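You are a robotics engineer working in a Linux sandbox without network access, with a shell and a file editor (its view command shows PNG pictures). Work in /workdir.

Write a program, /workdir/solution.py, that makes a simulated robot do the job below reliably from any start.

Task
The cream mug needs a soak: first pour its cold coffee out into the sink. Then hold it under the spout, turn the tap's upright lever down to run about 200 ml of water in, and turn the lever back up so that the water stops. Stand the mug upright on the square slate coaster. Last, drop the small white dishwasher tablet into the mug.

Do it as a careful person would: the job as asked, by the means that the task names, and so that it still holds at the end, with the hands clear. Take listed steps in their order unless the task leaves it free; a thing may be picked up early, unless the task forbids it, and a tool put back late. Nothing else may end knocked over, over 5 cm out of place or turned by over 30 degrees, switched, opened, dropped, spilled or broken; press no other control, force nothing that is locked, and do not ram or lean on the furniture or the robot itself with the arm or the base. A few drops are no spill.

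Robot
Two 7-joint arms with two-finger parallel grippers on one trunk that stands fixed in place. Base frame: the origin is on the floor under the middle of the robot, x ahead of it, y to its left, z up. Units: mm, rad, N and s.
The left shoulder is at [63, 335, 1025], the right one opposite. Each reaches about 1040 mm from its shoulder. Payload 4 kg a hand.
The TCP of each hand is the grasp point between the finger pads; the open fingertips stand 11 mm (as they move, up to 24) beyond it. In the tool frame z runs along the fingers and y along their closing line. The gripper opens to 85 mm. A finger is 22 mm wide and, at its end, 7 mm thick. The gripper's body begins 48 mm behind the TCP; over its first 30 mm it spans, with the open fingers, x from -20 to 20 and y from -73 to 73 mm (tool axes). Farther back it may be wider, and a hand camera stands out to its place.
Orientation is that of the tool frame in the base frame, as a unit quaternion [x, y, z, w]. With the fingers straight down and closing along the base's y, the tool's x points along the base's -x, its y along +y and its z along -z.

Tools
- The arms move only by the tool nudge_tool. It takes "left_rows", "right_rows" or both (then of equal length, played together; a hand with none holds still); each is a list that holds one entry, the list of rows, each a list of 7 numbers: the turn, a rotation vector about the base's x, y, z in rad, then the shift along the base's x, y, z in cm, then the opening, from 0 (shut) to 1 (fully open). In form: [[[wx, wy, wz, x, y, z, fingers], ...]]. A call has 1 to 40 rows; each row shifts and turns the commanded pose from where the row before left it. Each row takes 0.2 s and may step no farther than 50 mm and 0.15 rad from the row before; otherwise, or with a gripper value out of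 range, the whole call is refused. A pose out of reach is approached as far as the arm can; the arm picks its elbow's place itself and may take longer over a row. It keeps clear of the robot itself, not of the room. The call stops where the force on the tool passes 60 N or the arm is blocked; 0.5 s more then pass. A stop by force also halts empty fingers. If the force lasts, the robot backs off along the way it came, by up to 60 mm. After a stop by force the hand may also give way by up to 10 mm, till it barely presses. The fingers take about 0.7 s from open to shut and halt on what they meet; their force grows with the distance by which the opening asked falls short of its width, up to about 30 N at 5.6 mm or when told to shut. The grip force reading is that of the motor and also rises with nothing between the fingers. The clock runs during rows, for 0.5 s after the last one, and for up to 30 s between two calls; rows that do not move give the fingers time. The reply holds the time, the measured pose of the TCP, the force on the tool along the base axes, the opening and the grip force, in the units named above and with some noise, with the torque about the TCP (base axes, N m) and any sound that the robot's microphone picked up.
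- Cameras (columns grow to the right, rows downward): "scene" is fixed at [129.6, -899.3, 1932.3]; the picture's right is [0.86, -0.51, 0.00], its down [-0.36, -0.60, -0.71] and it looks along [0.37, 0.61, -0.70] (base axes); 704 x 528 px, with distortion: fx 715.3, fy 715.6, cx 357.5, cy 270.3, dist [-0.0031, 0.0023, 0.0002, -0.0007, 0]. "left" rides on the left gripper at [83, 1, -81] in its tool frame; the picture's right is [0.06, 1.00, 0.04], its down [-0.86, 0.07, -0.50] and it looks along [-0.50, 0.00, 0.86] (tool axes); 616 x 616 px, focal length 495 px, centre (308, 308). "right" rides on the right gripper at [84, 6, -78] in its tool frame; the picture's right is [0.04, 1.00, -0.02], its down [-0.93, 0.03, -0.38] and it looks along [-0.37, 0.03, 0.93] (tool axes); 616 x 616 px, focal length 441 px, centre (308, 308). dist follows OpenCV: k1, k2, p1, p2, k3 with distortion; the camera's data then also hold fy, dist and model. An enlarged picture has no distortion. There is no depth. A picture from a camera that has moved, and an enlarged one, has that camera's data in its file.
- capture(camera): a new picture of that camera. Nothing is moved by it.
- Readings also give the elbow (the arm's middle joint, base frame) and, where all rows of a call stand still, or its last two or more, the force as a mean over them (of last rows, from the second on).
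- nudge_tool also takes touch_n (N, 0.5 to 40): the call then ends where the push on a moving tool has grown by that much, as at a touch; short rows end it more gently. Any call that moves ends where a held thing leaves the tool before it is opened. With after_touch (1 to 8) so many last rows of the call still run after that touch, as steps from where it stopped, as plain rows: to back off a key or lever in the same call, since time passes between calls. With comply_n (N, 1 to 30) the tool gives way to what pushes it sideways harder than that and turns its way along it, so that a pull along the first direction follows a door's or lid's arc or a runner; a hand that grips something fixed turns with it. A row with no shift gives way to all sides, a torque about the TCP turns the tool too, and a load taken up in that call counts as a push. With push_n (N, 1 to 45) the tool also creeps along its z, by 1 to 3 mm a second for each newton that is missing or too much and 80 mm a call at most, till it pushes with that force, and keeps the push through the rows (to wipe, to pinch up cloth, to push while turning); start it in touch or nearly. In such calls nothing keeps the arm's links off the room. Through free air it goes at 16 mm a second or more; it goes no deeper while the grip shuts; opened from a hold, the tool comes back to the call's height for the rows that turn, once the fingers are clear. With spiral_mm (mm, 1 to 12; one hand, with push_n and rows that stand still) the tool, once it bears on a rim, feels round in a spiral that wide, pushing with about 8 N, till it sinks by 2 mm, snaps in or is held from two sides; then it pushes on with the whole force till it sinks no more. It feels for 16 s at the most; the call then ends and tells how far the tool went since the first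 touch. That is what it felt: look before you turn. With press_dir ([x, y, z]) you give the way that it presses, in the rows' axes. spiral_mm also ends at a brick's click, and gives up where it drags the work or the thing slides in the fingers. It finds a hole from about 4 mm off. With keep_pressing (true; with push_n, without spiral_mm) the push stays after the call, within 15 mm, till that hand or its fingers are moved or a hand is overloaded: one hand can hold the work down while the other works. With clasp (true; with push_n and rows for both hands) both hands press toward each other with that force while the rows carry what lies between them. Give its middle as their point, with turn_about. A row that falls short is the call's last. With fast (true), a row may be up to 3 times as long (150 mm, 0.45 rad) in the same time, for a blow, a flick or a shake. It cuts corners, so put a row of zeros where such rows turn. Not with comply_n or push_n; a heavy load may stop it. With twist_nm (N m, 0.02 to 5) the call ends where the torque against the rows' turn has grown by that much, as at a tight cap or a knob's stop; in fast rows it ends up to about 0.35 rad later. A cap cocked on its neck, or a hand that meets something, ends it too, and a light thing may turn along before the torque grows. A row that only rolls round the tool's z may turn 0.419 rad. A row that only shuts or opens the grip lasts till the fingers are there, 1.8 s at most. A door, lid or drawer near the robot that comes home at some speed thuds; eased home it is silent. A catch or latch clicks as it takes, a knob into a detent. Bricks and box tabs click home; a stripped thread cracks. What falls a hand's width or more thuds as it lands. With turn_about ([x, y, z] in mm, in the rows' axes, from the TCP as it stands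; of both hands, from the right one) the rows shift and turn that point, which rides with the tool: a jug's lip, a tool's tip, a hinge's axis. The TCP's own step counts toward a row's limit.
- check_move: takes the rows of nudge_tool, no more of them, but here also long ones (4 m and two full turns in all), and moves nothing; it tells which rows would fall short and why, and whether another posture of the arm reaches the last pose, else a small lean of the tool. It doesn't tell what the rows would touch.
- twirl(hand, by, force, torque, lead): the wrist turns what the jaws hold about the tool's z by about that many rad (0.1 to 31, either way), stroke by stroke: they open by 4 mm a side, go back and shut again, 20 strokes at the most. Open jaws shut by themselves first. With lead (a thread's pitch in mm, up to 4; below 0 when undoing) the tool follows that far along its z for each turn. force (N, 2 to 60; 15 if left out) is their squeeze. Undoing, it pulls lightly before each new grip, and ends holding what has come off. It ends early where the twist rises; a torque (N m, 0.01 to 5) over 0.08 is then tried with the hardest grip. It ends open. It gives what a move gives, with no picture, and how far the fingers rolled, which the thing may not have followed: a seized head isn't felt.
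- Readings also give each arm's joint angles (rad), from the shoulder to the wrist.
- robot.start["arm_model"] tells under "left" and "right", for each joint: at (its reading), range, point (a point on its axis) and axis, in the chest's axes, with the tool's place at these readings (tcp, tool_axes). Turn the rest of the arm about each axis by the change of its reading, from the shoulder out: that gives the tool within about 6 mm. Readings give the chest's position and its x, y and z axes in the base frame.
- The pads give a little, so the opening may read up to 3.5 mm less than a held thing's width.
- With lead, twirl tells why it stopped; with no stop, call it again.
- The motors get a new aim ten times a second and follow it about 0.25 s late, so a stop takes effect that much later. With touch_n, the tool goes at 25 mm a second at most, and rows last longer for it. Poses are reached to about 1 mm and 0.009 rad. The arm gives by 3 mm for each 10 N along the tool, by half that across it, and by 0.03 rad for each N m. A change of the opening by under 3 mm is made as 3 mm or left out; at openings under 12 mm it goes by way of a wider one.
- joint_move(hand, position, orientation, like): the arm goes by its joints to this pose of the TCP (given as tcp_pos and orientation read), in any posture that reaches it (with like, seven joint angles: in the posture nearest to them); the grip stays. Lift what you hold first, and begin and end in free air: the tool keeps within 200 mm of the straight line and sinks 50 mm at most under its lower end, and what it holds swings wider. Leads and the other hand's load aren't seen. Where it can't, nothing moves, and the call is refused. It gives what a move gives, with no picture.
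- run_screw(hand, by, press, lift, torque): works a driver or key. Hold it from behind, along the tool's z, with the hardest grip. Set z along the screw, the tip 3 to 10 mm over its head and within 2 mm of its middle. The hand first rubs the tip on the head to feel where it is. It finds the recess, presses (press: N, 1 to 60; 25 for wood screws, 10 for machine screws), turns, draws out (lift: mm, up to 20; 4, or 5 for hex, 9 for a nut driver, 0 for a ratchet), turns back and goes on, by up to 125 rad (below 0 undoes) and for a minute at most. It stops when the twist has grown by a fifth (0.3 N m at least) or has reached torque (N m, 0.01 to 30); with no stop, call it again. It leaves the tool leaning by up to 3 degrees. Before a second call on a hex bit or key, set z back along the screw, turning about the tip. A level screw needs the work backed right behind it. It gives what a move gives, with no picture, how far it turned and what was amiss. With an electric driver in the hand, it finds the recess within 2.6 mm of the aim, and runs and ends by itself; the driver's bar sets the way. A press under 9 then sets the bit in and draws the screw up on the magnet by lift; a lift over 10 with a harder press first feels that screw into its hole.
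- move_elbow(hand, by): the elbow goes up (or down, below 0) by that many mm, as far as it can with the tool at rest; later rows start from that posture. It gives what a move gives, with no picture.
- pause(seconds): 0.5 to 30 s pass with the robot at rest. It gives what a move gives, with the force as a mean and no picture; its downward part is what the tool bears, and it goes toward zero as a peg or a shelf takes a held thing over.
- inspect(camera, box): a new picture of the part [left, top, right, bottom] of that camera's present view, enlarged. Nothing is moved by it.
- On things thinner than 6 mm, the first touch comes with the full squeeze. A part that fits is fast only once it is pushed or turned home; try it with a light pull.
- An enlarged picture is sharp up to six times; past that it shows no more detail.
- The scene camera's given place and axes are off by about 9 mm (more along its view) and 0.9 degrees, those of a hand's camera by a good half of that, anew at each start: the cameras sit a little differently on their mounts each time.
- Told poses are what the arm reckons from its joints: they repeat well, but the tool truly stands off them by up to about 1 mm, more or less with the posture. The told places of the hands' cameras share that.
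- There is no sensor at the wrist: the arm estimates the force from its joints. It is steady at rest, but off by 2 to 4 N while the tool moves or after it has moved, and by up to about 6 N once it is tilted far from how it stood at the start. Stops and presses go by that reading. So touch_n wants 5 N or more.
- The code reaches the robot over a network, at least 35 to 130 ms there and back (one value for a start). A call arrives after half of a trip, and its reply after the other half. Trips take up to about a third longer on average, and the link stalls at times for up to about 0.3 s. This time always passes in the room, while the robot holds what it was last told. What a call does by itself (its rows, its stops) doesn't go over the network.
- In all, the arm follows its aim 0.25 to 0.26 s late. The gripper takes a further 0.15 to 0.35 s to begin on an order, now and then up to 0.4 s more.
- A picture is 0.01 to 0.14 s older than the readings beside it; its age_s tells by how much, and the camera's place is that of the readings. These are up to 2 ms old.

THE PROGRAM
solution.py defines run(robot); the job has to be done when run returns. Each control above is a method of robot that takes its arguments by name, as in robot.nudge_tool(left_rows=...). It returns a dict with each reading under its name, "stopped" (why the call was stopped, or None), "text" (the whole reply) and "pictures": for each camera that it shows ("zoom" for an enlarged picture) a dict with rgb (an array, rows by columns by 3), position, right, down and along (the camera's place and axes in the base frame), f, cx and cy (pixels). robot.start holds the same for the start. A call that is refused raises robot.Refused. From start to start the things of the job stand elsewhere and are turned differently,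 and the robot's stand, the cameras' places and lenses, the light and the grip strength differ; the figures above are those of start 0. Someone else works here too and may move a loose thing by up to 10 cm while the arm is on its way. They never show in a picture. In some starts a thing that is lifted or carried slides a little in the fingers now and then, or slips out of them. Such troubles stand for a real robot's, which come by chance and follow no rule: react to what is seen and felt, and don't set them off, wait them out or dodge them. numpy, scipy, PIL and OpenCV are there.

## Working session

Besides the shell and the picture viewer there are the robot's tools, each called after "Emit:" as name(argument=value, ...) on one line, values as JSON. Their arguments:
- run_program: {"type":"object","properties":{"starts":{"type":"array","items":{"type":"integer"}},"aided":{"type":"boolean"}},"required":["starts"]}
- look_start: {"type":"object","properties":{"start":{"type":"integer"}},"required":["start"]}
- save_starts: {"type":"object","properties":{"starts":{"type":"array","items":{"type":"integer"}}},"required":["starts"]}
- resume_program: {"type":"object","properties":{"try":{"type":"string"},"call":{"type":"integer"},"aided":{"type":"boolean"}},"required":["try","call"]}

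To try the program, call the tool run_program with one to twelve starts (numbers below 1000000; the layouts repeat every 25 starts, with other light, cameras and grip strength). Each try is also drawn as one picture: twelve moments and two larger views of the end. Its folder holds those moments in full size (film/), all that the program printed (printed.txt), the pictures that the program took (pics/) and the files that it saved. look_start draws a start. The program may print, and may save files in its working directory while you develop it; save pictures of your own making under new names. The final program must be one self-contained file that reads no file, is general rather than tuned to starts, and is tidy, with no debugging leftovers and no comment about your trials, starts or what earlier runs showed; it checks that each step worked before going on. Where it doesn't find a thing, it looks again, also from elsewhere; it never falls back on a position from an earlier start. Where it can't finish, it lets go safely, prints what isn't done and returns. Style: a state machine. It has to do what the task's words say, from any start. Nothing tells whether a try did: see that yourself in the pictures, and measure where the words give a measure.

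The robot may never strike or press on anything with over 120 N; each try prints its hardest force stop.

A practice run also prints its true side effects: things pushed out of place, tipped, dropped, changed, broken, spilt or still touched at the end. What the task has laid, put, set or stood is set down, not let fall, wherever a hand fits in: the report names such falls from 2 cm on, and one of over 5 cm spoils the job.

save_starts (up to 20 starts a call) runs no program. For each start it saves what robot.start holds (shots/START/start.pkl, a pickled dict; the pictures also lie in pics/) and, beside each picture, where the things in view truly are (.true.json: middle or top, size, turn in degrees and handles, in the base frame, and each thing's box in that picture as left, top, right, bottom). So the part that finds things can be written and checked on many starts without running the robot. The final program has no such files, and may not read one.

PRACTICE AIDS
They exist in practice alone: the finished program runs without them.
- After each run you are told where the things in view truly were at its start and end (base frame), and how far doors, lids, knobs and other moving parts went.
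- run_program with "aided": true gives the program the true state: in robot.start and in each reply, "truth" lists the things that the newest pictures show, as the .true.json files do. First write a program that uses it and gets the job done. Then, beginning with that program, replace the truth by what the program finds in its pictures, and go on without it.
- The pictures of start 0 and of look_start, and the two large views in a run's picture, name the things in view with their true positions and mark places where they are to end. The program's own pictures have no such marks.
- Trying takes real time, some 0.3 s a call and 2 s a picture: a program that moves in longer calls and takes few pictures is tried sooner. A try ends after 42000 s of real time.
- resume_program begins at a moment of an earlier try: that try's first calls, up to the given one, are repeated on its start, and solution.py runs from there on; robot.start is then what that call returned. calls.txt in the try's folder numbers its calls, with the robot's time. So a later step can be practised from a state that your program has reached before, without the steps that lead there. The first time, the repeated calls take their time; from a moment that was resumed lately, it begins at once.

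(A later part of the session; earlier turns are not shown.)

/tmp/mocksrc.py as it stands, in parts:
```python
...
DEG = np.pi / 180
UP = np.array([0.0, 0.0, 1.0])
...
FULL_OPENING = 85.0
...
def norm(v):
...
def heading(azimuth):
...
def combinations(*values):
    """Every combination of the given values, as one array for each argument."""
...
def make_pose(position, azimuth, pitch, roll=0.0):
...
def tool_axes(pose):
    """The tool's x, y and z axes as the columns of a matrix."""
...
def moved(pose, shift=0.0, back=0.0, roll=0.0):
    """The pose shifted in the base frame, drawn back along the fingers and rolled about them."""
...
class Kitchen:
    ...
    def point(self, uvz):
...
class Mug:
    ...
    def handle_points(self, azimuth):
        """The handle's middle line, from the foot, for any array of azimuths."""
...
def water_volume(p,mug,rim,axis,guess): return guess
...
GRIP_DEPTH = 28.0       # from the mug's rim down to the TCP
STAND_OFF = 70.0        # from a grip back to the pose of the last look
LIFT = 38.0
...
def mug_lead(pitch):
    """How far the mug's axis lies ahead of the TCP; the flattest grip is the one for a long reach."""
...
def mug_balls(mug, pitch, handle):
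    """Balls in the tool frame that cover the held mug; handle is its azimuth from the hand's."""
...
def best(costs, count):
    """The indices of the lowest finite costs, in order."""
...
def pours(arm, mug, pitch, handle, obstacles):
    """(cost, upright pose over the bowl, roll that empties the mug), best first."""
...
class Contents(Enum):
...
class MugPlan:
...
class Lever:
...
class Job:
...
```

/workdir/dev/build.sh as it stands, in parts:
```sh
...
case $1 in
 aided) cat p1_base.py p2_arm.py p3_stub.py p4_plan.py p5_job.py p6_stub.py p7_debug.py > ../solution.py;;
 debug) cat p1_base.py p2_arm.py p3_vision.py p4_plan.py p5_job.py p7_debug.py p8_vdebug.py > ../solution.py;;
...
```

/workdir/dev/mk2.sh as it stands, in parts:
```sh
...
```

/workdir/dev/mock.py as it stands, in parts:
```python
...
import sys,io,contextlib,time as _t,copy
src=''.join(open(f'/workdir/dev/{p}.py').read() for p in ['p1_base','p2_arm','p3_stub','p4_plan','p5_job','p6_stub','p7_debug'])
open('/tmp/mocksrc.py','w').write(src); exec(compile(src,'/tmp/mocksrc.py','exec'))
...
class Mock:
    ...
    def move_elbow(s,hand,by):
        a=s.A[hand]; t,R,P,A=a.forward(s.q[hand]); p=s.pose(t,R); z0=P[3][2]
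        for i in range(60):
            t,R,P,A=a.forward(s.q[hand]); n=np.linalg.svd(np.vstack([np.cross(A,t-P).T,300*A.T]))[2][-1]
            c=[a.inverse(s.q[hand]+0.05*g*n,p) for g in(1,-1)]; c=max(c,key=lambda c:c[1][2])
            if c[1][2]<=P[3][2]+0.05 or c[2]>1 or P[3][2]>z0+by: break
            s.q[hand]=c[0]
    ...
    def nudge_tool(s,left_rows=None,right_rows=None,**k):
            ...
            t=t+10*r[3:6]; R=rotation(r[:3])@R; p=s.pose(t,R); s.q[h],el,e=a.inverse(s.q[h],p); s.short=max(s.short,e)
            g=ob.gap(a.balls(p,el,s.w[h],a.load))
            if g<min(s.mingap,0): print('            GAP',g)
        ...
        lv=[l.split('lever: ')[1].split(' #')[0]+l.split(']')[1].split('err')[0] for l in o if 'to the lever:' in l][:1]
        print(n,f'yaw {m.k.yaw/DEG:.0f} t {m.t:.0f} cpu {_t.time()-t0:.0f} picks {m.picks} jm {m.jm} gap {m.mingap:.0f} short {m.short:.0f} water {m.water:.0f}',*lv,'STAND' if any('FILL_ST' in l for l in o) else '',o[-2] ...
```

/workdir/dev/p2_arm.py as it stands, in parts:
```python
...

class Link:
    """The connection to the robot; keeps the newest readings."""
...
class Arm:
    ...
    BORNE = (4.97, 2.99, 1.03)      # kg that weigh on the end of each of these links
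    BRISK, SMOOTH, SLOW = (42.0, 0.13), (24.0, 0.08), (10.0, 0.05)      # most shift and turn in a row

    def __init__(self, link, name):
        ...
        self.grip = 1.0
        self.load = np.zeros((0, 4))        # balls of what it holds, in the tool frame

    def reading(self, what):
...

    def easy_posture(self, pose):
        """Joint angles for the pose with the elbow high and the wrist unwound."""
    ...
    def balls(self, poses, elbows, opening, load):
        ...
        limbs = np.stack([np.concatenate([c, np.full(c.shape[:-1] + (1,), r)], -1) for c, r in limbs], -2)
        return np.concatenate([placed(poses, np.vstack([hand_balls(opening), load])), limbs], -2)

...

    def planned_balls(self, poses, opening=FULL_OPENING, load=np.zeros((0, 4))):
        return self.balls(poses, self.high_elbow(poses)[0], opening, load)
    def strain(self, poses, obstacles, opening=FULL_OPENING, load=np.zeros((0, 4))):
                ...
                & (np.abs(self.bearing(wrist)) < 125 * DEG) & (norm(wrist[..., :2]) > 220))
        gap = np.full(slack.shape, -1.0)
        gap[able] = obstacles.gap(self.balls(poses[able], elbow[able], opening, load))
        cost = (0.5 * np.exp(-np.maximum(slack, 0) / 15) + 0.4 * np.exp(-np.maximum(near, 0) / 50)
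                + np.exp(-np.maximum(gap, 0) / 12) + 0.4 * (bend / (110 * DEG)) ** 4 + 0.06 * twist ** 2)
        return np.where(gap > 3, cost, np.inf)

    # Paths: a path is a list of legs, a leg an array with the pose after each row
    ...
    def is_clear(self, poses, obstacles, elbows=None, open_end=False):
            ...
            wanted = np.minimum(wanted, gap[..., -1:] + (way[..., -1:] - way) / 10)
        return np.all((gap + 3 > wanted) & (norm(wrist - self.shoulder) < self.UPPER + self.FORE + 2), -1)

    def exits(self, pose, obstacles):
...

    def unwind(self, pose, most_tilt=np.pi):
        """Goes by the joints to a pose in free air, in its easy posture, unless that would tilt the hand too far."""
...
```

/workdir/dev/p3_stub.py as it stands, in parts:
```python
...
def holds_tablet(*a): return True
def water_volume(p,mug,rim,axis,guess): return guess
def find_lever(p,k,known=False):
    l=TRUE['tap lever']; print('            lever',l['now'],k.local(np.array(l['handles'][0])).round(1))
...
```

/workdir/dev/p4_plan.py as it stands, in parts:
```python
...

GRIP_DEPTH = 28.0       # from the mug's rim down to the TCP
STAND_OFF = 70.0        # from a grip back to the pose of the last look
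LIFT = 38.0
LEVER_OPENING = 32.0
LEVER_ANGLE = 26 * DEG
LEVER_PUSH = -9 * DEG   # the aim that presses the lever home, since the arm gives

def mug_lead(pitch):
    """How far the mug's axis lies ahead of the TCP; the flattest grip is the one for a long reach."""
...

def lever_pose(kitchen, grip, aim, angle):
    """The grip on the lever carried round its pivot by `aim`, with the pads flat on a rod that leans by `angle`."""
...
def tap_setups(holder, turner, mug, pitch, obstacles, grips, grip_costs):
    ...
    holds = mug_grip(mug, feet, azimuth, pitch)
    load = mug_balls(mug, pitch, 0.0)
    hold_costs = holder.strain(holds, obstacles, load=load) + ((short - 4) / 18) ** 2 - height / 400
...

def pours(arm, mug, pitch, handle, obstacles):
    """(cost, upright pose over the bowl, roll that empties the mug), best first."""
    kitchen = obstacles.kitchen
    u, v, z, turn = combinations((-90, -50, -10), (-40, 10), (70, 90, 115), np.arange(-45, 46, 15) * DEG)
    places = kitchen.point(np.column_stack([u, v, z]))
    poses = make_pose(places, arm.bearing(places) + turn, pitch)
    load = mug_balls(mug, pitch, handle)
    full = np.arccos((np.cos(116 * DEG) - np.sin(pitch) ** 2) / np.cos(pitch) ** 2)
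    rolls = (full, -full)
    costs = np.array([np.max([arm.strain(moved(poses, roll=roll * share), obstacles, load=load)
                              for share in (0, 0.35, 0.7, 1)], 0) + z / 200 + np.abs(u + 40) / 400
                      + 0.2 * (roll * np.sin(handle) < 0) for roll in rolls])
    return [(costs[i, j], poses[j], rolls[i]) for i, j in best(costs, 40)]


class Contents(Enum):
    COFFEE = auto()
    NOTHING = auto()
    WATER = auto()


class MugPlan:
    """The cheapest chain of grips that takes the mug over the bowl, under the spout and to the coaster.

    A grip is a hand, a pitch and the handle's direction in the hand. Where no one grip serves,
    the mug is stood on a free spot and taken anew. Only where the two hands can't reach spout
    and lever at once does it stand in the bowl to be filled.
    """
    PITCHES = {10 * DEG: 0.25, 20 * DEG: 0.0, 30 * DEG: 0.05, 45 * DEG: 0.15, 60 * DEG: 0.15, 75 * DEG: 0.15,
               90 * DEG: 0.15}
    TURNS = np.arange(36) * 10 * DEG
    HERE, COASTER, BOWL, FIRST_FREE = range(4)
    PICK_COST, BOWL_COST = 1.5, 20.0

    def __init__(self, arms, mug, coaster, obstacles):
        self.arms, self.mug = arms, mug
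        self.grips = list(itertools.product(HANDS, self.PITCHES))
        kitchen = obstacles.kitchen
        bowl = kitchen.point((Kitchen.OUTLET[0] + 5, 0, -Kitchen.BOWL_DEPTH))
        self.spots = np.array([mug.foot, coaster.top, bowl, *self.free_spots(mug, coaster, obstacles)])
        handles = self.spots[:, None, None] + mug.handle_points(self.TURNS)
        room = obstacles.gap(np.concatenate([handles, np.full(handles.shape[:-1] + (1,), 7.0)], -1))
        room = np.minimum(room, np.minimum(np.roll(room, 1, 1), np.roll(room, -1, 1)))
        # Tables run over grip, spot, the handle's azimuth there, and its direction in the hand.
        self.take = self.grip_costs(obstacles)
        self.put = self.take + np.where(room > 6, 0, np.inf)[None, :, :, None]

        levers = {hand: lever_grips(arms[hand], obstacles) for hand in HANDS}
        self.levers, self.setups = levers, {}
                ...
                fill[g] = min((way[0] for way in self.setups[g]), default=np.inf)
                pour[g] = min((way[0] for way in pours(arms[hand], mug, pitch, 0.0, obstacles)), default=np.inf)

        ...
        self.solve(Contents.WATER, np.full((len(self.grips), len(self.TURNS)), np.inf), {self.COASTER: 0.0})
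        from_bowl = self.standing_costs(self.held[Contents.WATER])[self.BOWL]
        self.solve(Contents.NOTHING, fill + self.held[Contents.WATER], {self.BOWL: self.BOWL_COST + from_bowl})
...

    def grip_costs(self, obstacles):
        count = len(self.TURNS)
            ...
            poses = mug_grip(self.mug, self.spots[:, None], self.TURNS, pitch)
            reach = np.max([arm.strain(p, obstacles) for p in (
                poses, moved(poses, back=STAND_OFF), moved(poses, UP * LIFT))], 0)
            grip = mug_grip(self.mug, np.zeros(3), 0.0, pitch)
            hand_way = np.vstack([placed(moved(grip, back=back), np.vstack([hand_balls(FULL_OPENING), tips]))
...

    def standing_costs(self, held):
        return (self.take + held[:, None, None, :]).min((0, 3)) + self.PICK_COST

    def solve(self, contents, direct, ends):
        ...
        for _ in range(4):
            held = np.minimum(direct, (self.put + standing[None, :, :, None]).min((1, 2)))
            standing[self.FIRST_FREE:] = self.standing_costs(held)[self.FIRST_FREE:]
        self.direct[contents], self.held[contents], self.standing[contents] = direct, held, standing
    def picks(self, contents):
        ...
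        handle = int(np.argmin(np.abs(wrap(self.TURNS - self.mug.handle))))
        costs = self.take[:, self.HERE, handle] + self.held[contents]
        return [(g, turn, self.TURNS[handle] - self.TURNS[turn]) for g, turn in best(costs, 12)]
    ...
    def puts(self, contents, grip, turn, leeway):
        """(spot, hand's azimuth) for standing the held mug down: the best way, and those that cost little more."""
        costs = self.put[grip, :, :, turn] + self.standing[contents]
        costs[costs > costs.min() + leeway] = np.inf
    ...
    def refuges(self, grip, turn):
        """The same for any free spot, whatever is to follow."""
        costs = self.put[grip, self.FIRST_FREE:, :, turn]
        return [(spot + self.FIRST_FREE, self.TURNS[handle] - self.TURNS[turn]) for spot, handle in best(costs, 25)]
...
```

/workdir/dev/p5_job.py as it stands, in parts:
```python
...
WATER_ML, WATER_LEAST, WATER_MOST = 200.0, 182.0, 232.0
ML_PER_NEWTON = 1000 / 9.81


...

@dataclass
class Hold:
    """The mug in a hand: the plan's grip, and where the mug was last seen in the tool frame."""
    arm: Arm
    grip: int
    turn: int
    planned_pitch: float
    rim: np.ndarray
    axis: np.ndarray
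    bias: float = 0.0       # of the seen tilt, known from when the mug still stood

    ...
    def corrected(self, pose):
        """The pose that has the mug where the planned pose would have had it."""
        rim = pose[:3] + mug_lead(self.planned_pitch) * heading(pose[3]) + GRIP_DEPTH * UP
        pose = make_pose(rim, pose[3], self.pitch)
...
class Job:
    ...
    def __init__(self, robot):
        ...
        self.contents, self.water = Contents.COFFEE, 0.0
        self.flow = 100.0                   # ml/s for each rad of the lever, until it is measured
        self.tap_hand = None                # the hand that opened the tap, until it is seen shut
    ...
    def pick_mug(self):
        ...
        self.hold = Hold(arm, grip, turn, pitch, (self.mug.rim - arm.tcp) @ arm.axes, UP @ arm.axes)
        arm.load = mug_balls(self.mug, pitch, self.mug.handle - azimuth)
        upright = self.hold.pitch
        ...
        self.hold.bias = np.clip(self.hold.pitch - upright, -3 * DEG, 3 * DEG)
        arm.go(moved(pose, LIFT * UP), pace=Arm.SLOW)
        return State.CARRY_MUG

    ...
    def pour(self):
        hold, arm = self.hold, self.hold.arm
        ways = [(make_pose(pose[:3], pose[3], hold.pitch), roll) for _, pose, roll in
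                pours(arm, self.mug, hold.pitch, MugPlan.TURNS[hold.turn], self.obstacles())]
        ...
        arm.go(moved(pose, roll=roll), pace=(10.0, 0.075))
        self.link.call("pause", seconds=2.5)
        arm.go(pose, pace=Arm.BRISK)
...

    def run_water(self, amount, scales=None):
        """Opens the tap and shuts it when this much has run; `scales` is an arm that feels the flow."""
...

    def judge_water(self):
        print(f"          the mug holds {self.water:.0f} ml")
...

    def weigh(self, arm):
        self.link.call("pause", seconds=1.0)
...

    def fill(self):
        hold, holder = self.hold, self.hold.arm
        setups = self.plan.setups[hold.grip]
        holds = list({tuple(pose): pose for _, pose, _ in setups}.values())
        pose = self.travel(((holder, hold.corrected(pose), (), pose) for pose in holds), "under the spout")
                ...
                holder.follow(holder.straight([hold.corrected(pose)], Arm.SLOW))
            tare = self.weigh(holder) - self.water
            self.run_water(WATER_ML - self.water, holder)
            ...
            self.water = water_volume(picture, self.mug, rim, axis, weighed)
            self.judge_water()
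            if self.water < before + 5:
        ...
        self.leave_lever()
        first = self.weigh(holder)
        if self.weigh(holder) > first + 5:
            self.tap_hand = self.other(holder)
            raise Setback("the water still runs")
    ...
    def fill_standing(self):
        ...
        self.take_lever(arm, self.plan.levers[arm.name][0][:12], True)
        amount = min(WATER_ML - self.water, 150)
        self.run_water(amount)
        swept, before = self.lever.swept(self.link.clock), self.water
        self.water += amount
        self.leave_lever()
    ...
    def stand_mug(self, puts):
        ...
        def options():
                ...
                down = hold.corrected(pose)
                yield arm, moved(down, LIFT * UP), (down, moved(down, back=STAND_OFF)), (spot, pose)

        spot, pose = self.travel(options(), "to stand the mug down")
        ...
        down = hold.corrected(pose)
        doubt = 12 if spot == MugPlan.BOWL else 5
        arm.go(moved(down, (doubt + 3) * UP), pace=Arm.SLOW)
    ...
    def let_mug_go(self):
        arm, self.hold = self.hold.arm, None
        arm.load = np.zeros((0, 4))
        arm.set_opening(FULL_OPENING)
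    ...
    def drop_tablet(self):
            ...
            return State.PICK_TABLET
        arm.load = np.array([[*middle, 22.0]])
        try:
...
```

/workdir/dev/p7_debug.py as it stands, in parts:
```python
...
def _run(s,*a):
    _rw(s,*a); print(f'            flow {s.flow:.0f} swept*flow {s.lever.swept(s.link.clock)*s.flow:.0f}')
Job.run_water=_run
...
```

```bash
cd /workdir/dev; cat > ed.py <<'E'
class F:
    def __init__(s,p): s.p=f'/workdir/dev/{p}.py'; s.s=open(s.p).read()
    def r(s,a,b,n=1):
        assert s.s.count(a)==n,(s.s.count(a),a); s.s=s.s.replace(a,b); return s
    def cut(s,a,b,new):
        i=s.s.index(a); j=s.s.index(b,i) if b else len(s.s); s.s=s.s[:i]+new+s.s[j:]; return s
    def __enter__(s): return s
    def __exit__(s,t,*a):
        if t is None: open(s.p,'w').write(s.s)
E
python3 - <<'E'
from ed import F
with F('p2_arm') as f:
    f.r('''    BRISK, SMOOTH, SLOW =''','''    STRENGTH = 3340.0               # kg mm that the shoulder holds up without sagging
    BRISK, SMOOTH, SLOW =''')
    f.r('''        self.load = np.zeros((0, 4))        # balls of what it holds, in the tool frame
''','''        self.load = NO_LOAD
''')
    f.r('''class Link:''','''@dataclass
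class Load:
    balls: np.ndarray   # in the tool frame
    mass: float         # kg, at the most


NO_LOAD = Load(np.zeros((0, 4)), 0.0)


class Link:''')
    f.r('load=np.zeros((0, 4))','load=NO_LOAD',2).r('hand_balls(opening), load])','hand_balls(opening), load.balls])')
    f.r('''    def easy_posture(self''','''    def overload(self, poses, mass):
        return self.moment(poses, self.high_elbow(poses)[0], mass) - self.STRENGTH

    def drawn_in(self, pose, mass):
        """The pose, brought as far toward the shoulder as that needs to hold the mass with the elbow high."""
        poses = moved(np.tile(pose, (16, 1)), -8 * np.arange(16)[:, None] * heading(self.bearing(pose)))
        return poses[np.argmin(np.maximum(self.overload(poses, mass), 0))]

    def easy_posture(self''')
    f.r('''    def strain(self, poses, obstacles, opening=FULL_OPENING, load=NO_LOAD):
        """A cost for each pose: 0 if easy, more near the arm's limits or obstacles, inf beyond them."""
''','''    def strain(self, poses, obstacles, opening=FULL_OPENING, load=NO_LOAD, braced=False):
        """A cost for each pose: 0 if easy, more near the arm's limits or obstacles, inf beyond them."""
''')
    f.r('''        gap = np.full(slack.shape, -1.0)
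''','''        overload = self.moment(poses, elbow, load.mass) - self.STRENGTH
        able &= overload < (260 if braced else 10)
        gap = np.full(slack.shape, -1.0)
''')
    f.r('''+ 0.06 * twist ** 2)
''','''+ 0.06 * twist ** 2
                + np.maximum(overload, 0) / 40)
''')
    f.r('''        return np.all((gap + 3 > wanted) & (norm(wrist - self.shoulder) < self.UPPER + self.FORE + 2), -1)
''','''        overload = self.overload(poses, self.load.mass)
        return np.all((gap + 3 > wanted) & (norm(wrist - self.shoulder) < self.UPPER + self.FORE + 2)
                      & (overload < 25 + np.maximum(overload[..., :1] - way, 0)), -1)
''')
    f.r('''    def unwind(self''','''    def brace(self, lowest):
        """Swings the elbow out sideways, which takes load off the shoulder at a long reach."""
        by = max(self.shoulder[2] + 10, lowest) - self.reading("elbow")[2]
        self.link.call("move_elbow", hand=self.name, by=float(by))

    def unwind(self''')
with F('p4_plan') as f:
    f.r('''GRIP_DEPTH = 28.0       # from the mug's rim down to the TCP
''','')
    f.cut('def mug_lead','def lever_pose','''class Contents(Enum):
    """What is in the mug; the value is the most that the mug then weighs, in kg."""
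    COFFEE = 0.63
    NOTHING = 0.53
    WATER = 0.73


def rim_offset(azimuth, pitch):
    """From the TCP to the middle of the held mug's rim. Flat grips go deeper; steep ones would meet the rim."""
    depth = np.interp(pitch / DEG, (10, 20, 30), (42, 37, 28))
    return 3 * heading(azimuth) + np.multiply.outer(depth, UP)


def mug_grip(mug, foot, azimuth, pitch):
    """The pose that holds the mug by its body when its foot is at the given place."""
    return make_pose(foot + mug.rim - mug.foot - rim_offset(azimuth, pitch), azimuth, pitch)


def mug_load(mug, contents, pitch, handle):
    """The held mug; handle is its azimuth from the hand's."""
    grip = mug_grip(mug, np.zeros(3), 0.0, pitch)
    ring = (mug.radius - 8) * heading(np.arange(8) * np.pi / 4)
    centres = np.vstack([ring + 8 * UP, ring + mug.rim - mug.foot - 8 * UP, mug.handle_points(handle)])
    return Load(np.column_stack([(centres - grip[:3]) @ tool_axes(grip), np.full(len(centres), 9.0)]), contents.value)


''')
    f.cut('class Contents(Enum):\n    COFFEE = auto()','class MugPlan','')
    f.r('load = mug_balls(mug, pitch, 0.0)','load = mug_load(mug, Contents.WATER, pitch, 0.0)')
    f.cut('def pours(','class MugPlan','''def pours(arm, mug, pitch, handle, obstacles):
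    """(cost, pose with the mug upright over the bowl, pose with it tipped out), best first."""
    kitchen = obstacles.kitchen
    u, v, z, turn = combinations((-90, -50, -10), (-40, 10), (65, 85, 110), np.arange(-45, 46, 15) * DEG)
    places = kitchen.point(np.column_stack([u, v, z]))
    upright = make_pose(places, arm.bearing(places) + turn, pitch)
    load = mug_load(mug, Contents.COFFEE, pitch, handle)
    # Rolling alone can't tip a mug that is held steeply, so the hand flattens as it rolls.
    flat = np.interp(pitch / DEG, (0, 15, 30, 45, 60, 75), (0, 15, 15, 8, -3, -16)) * DEG
    full = np.arccos(max((np.cos(114 * DEG) - np.sin(pitch) * np.sin(flat)) / (np.cos(pitch) * np.cos(flat)), -0.9))
    tipped = [make_pose(places, upright[:, 3], flat, roll) for roll in (full, -full)]
    costs = np.array([np.max([arm.strain(upright + share * (end - upright), obstacles, load=load)
                              for share in (0, 0.35, 0.7, 1)], 0) + z / 200 + np.abs(u + 40) / 400
                      + 0.2 * (end[:, 5] * np.sin(handle) < 0) for end in tipped])
    return [(costs[i, j], upright[j], tipped[i][j]) for i, j in best(costs, 40)]


''')
    f.cut('        self.take = self.grip_costs','        levers = {hand','''        self.take = {contents: self.grip_costs(obstacles, contents) for contents in (Contents.COFFEE, Contents.WATER)}
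        self.take[Contents.NOTHING] = self.take[Contents.COFFEE]
        self.put = {contents: take + np.where(room > 6, 0, np.inf)[None, :, :, None]
                    for contents, take in self.take.items()}

''')
    f.r('''                pour[g] = min(''','''            if pitch < 65 * DEG:
                pour[g] = min(''')
    f.r('self.standing_costs(self.held[Contents.WATER])','self.standing_costs(Contents.WATER, self.held[Contents.WATER])')
    f.r('def grip_costs(self, obstacles):','def grip_costs(self, obstacles, contents):')
    f.r('''            reach = np.max([arm.strain(p, obstacles) for p in (
                poses, moved(poses, back=STAND_OFF), moved(poses, UP * LIFT))], 0)
''','''            reach = np.maximum(arm.strain(poses, obstacles, load=replace(NO_LOAD, mass=contents.value), braced=True),
                               arm.strain(moved(poses, LIFT / 2 * UP, back=STAND_OFF), obstacles))
''')
    f.r('''    def standing_costs(self, held):
        return (self.take + held''','''    def standing_costs(self, contents, held):
        return (self.take[contents] + held''')
    f.r('(self.put + standing','(self.put[contents] + standing').r('self.standing_costs(held)[','self.standing_costs(contents, held)[')
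    f.r('self.take[:, self.HERE','self.take[contents][:, self.HERE').r('self.put[grip, :, :, turn]','self.put[contents][grip, :, :, turn]')
    f.r('self.put[grip, self.FIRST_FREE:','self.put[Contents.WATER][grip, self.FIRST_FREE:')
with F('p5_job') as f:
    f.r('rim = pose[:3] + mug_lead(self.planned_pitch) * heading(pose[3]) + GRIP_DEPTH * UP','rim = pose[:3] + rim_offset(pose[3], self.planned_pitch)')
    f.r('mug_balls(self.mug, pitch, self.mug.handle - azimuth)','mug_load(self.mug, self.contents, pitch, self.mug.handle - azimuth)')
    f.r('''        arm.go(moved(pose, LIFT * UP), pace=Arm.SLOW)
        return State.CARRY_MUG''','''        lifted = moved(pose, LIFT * UP)
        if arm.overload(lifted, arm.load.mass) > 0:
            arm.brace(self.kitchen.top + 110)
        arm.go(lifted, arm.drawn_in(lifted, arm.load.mass), pace=Arm.SLOW)
        return State.CARRY_MUG''')
    f.cut('        ways = [(make_pose(pose[:3], pose[3], hold.pitch)','        self.link.call("pause", seconds=2.5)','''        ways = pours(arm, self.mug, hold.pitch, MugPlan.TURNS[hold.turn], self.obstacles())
        pose, tipped = self.travel(((arm, way[1], (way[2], way[1]), way[1:]) for way in ways), "over the bowl")
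        arm.go(tipped, pace=(10.0, 0.075))
''')
    f.r('arm.load = np.zeros((0, 4))','arm.load = NO_LOAD',2).r('arm.load = np.array([[*middle, 22.0]])','arm.load = Load(np.array([[*middle, 22.0]]), 0.0)')
    f.r('''                yield arm, moved(down, LIFT * UP), (down, moved(down, back=STAND_OFF)), (spot, pose)
''','''                above = moved(down, LIFT * UP)
                yield arm, arm.drawn_in(above, arm.load.mass), (above, down, moved(down, back=STAND_OFF)), (spot, pose)
''')
    f.r('''        doubt = 12 if spot''','''        if arm.overload(down, arm.load.mass) > 0:
            arm.brace(self.kitchen.top + 110)
        arm.go(moved(down, 24 * UP), pace=Arm.SLOW)
        doubt = 14 if spot''')
    f.cut('    def run_water(','    def judge_water','''    def run_water(self, amount, gauge=None):
        """Opens the tap and shuts it when this much has run; `gauge` tells how much is in the mug meanwhile."""
        lever = self.lever
        before = lever.swept(self.link.clock) if lever.log else 0.0
        self.tap_hand = lever.arm
        lever.open(np.clip(amount / (5 * self.flow), 6 * DEG, 16 * DEG))
        flows = []
        for _ in range(40):
            seen = gauge(self.water + self.flow * (lever.swept(self.link.clock) - before)) if gauge else None
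            swept = lever.swept(self.link.clock - 0.3) - before
            if seen and seen > self.water + 50:
                flows.append((seen - self.water) / swept)
                self.flow = np.clip(np.median(flows[-3:]), 30, 300)
            lever.arm.send(np.zeros((1, 6)))
            left = amount / self.flow - (lever.swept(self.link.clock) - before) - lever.closing_sweep()
            wait = left / max(lever.angle, 2 * DEG)
            if wait < 1.5:
                break
        time.sleep(float(np.clip(wait, 0, 1.5)))
        lever.shut()
        return lever.swept(self.link.clock) - before

''')
    f.cut('    def weigh(self','    def fill(self','')
    f.cut('            tare = self.weigh','            self.judge_water()','''            before, swept = self.water, self.run_water(WATER_ML - self.water, gauge)
            self.water = gauge(before + self.flow * swept) or before + self.flow * swept
''')
    f.r('''        setups = self.plan.setups[hold.grip]
''','''        holder.load = replace(holder.load, mass=Contents.WATER.value)

        def gauge(guess):
            picture, rim, axis = self.watch_hold()
            return water_volume(picture, self.mug, rim, axis, guess)

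        setups = self.plan.setups[hold.grip]
''')
    f.cut('        first = self.weigh(holder)','            self.tap_hand = self.other','''        if (gauge(self.water) or 0) > self.water + 10:
''')
    f.r('''        self.run_water(amount)
        swept, before = self.lever.swept(self.link.clock), self.water
''','''        swept, before = self.run_water(amount), self.water
''').r('min(WATER_ML - self.water, 150)','min(WATER_ML - self.water, 140)').r('''ML_PER_NEWTON = 1000 / 9.81
''','').r('self.flow = 100.0 ','self.flow = 90.0  ')
with F('p4_plan') as f: f.r('LEVER_ANGLE = 26 * DEG','LEVER_ANGLE = 22 * DEG')
with F('p7_debug') as f: f.r("_rw(s,*a); print(f'            flow {s.flow:.0f} swept*flow {s.lever.swept(s.link.clock)*s.flow:.0f}')","r=_rw(s,*a); print(f'            flow {s.flow:.0f} swept {r:.3f}'); return r")
with F('p3_stub') as f: f.r("def water_volume(p,mug,rim,axis,guess): return guess","def water_volume(p,mug,rim,axis,guess):\n    print(f'            guess {guess:.0f}'); return guess if 'run_water' not in [f.function for f in _inspect.stack()[1:4]] else None")
with F('mock') as f:
    f.r("c=max(c,key=lambda c:c[1][2])","c=max(c,key=lambda c:c[1][2]*by)").r("if c[1][2]<=P[3][2]+0.05 or c[2]>1 or P[3][2]>z0+by: break","if (c[1][2]-P[3][2])*np.sign(by)<=0.05 or c[2]>1 or abs(P[3][2]-z0)>abs(by): break")
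    f.r("z0=P[3][2]","z0=P[3][2]; s.br+=by<0").r("s.jm=0","s.jm=0; s.br=0; s.M=0").r("jm {m.jm}","jm {m.jm} br {m.br} M {m.M:.0f}").r("            g=ob.gap(","            s.M=max(s.M,a.moment(p,el,a.load.mass)); g=ob.gap(")
E
./mk2.sh "range(25)"
```

```text
0 yaw 1 t 215 cpu 16 picks 3 jm 5 br 0 M 3161 gap 19 short 0 water 199 right az 40 pitch 0   The job is done. []
1 yaw -1 t 228 cpu 25 picks 3 jm 5 br 1 M 3193 gap 19 short 0 water 197 right az 40 pitch 0   The job is done. []
2 yaw -2 t 222 cpu 21 picks 3 jm 5 br 0 M 3149 gap 28 short 0 water 206 right az 43 pitch 0   The job is done. []
3 yaw 6 t 224 cpu 15 picks 3 jm 5 br 0 M 3295 gap 15 short 2 water 202 right az 31 pitch 0   The job is done. []
4 yaw 2 t 264 cpu 25 picks 4 jm 7 br 0 M 3248 gap 19 short 0 water 198 right az 37 pitch 0   The job is done. []
5 yaw 40 t 223 cpu 20 picks 3 jm 4 br 0 M 3195 gap 19 short 0 water 166 left az 40 pitch 0  STAND The job is done. []
6 yaw 43 t 203 cpu 13 picks 3 jm 3 br 0 M 2886 gap 28 short 0 water 166 left az 40 pitch 0  STAND The job is done. []
7 yaw 47 t 286 cpu 34 picks 4 jm 6 br 1 M 2834 gap 16 short 0 water 168 left az 28 pitch 0  STAND The job is done. []
8 yaw 7 t 247 cpu 20 picks 4 jm 5 br 0 M 3258 gap 19 short 0 water 200 right az 31 pitch 0   The job is done. []
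9 yaw 43 t 228 cpu 13 picks 3 jm 4 br 0 M 2908 gap 21 short 0 water 167 left az 40 pitch 0  STAND The job is done. []
10 yaw -2 t 238 cpu 23 picks 4 jm 4 br 0 M 3022 gap 27 short 0 water 207 right az 43 pitch 0   The job is done. []
11 yaw 49 t 232 cpu 15 picks 3 jm 4 br 0 M 2755 gap 9 short 0 water 168 left az 43 pitch 0  STAND The job is done. []
12 yaw -38 t 186 cpu 9 picks 3 jm 2 br 0 M 2331 gap 19 short 0 water 167 right az 43 pitch 0  STAND The job is done. []
13 yaw -5 t 256 cpu 24 picks 4 jm 5 br 1 M 3079 gap 19 short 0 water 203 right az 43 pitch 0   The job is done. []
14 yaw 1 t 224 cpu 25 picks 3 jm 5 br 0 M 3192 gap 27 short 0 water 203 right az 40 pitch 0   The job is done. []
15 yaw 6 t 213 cpu 10 picks 3 jm 4 br 0 M 3257 gap 19 short 0 water 203 right az 31 pitch 0   The job is done. []
16 yaw 41 t 211 cpu 6 picks 3 jm 3 br 0 M 2995 gap 16 short 0 water 164 left az 34 pitch 0  STAND The job is done. []
17 yaw 1 t 230 cpu 15 picks 3 jm 5 br 0 M 3235 gap 19 short 0 water 197 right az 37 pitch 0   The job is done. []
18 yaw 5 t 221 cpu 9 picks 3 jm 5 br 1 M 3221 gap 27 short 0 water 207 right az 34 pitch 0   The job is done. []
19 yaw 3 t 259 cpu 21 picks 4 jm 6 br 0 M 3131 gap 16 short 0 water 198 right az 43 pitch 0   The job is done. []
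20 yaw -7 t 224 cpu 19 picks 3 jm 6 br 0 M 3047 gap 19 short 0 water 199 right az 43 pitch 0   The job is done. []
21 yaw 5 t 249 cpu 24 picks 4 jm 5 br 0 M 3212 gap 17 short 0 water 197 right az 40 pitch 0   The job is done. []
22 yaw 1 t 238 cpu 21 picks 4 jm 4 br 0 M 3024 gap 19 short 0 water 197 right az 43 pitch 0   The job is done. []
23 yaw 52 t 236 cpu 30 picks 4 jm 4 br 0 M 2665 gap -1 short 0 water 161 left az 43 pitch 5  STAND The job is done. ['found no clear way to stand the mug down']
24 yaw 43 t 222 cpu 11 picks 3 jm 4 br 0 M 3123 gap 21 short 0 water 167 left az 34 pitch 0  STAND The job is done. []
```

```bash
cd /workdir/dev; ./build.sh aided
```

```text
1629 ../solution.py
```

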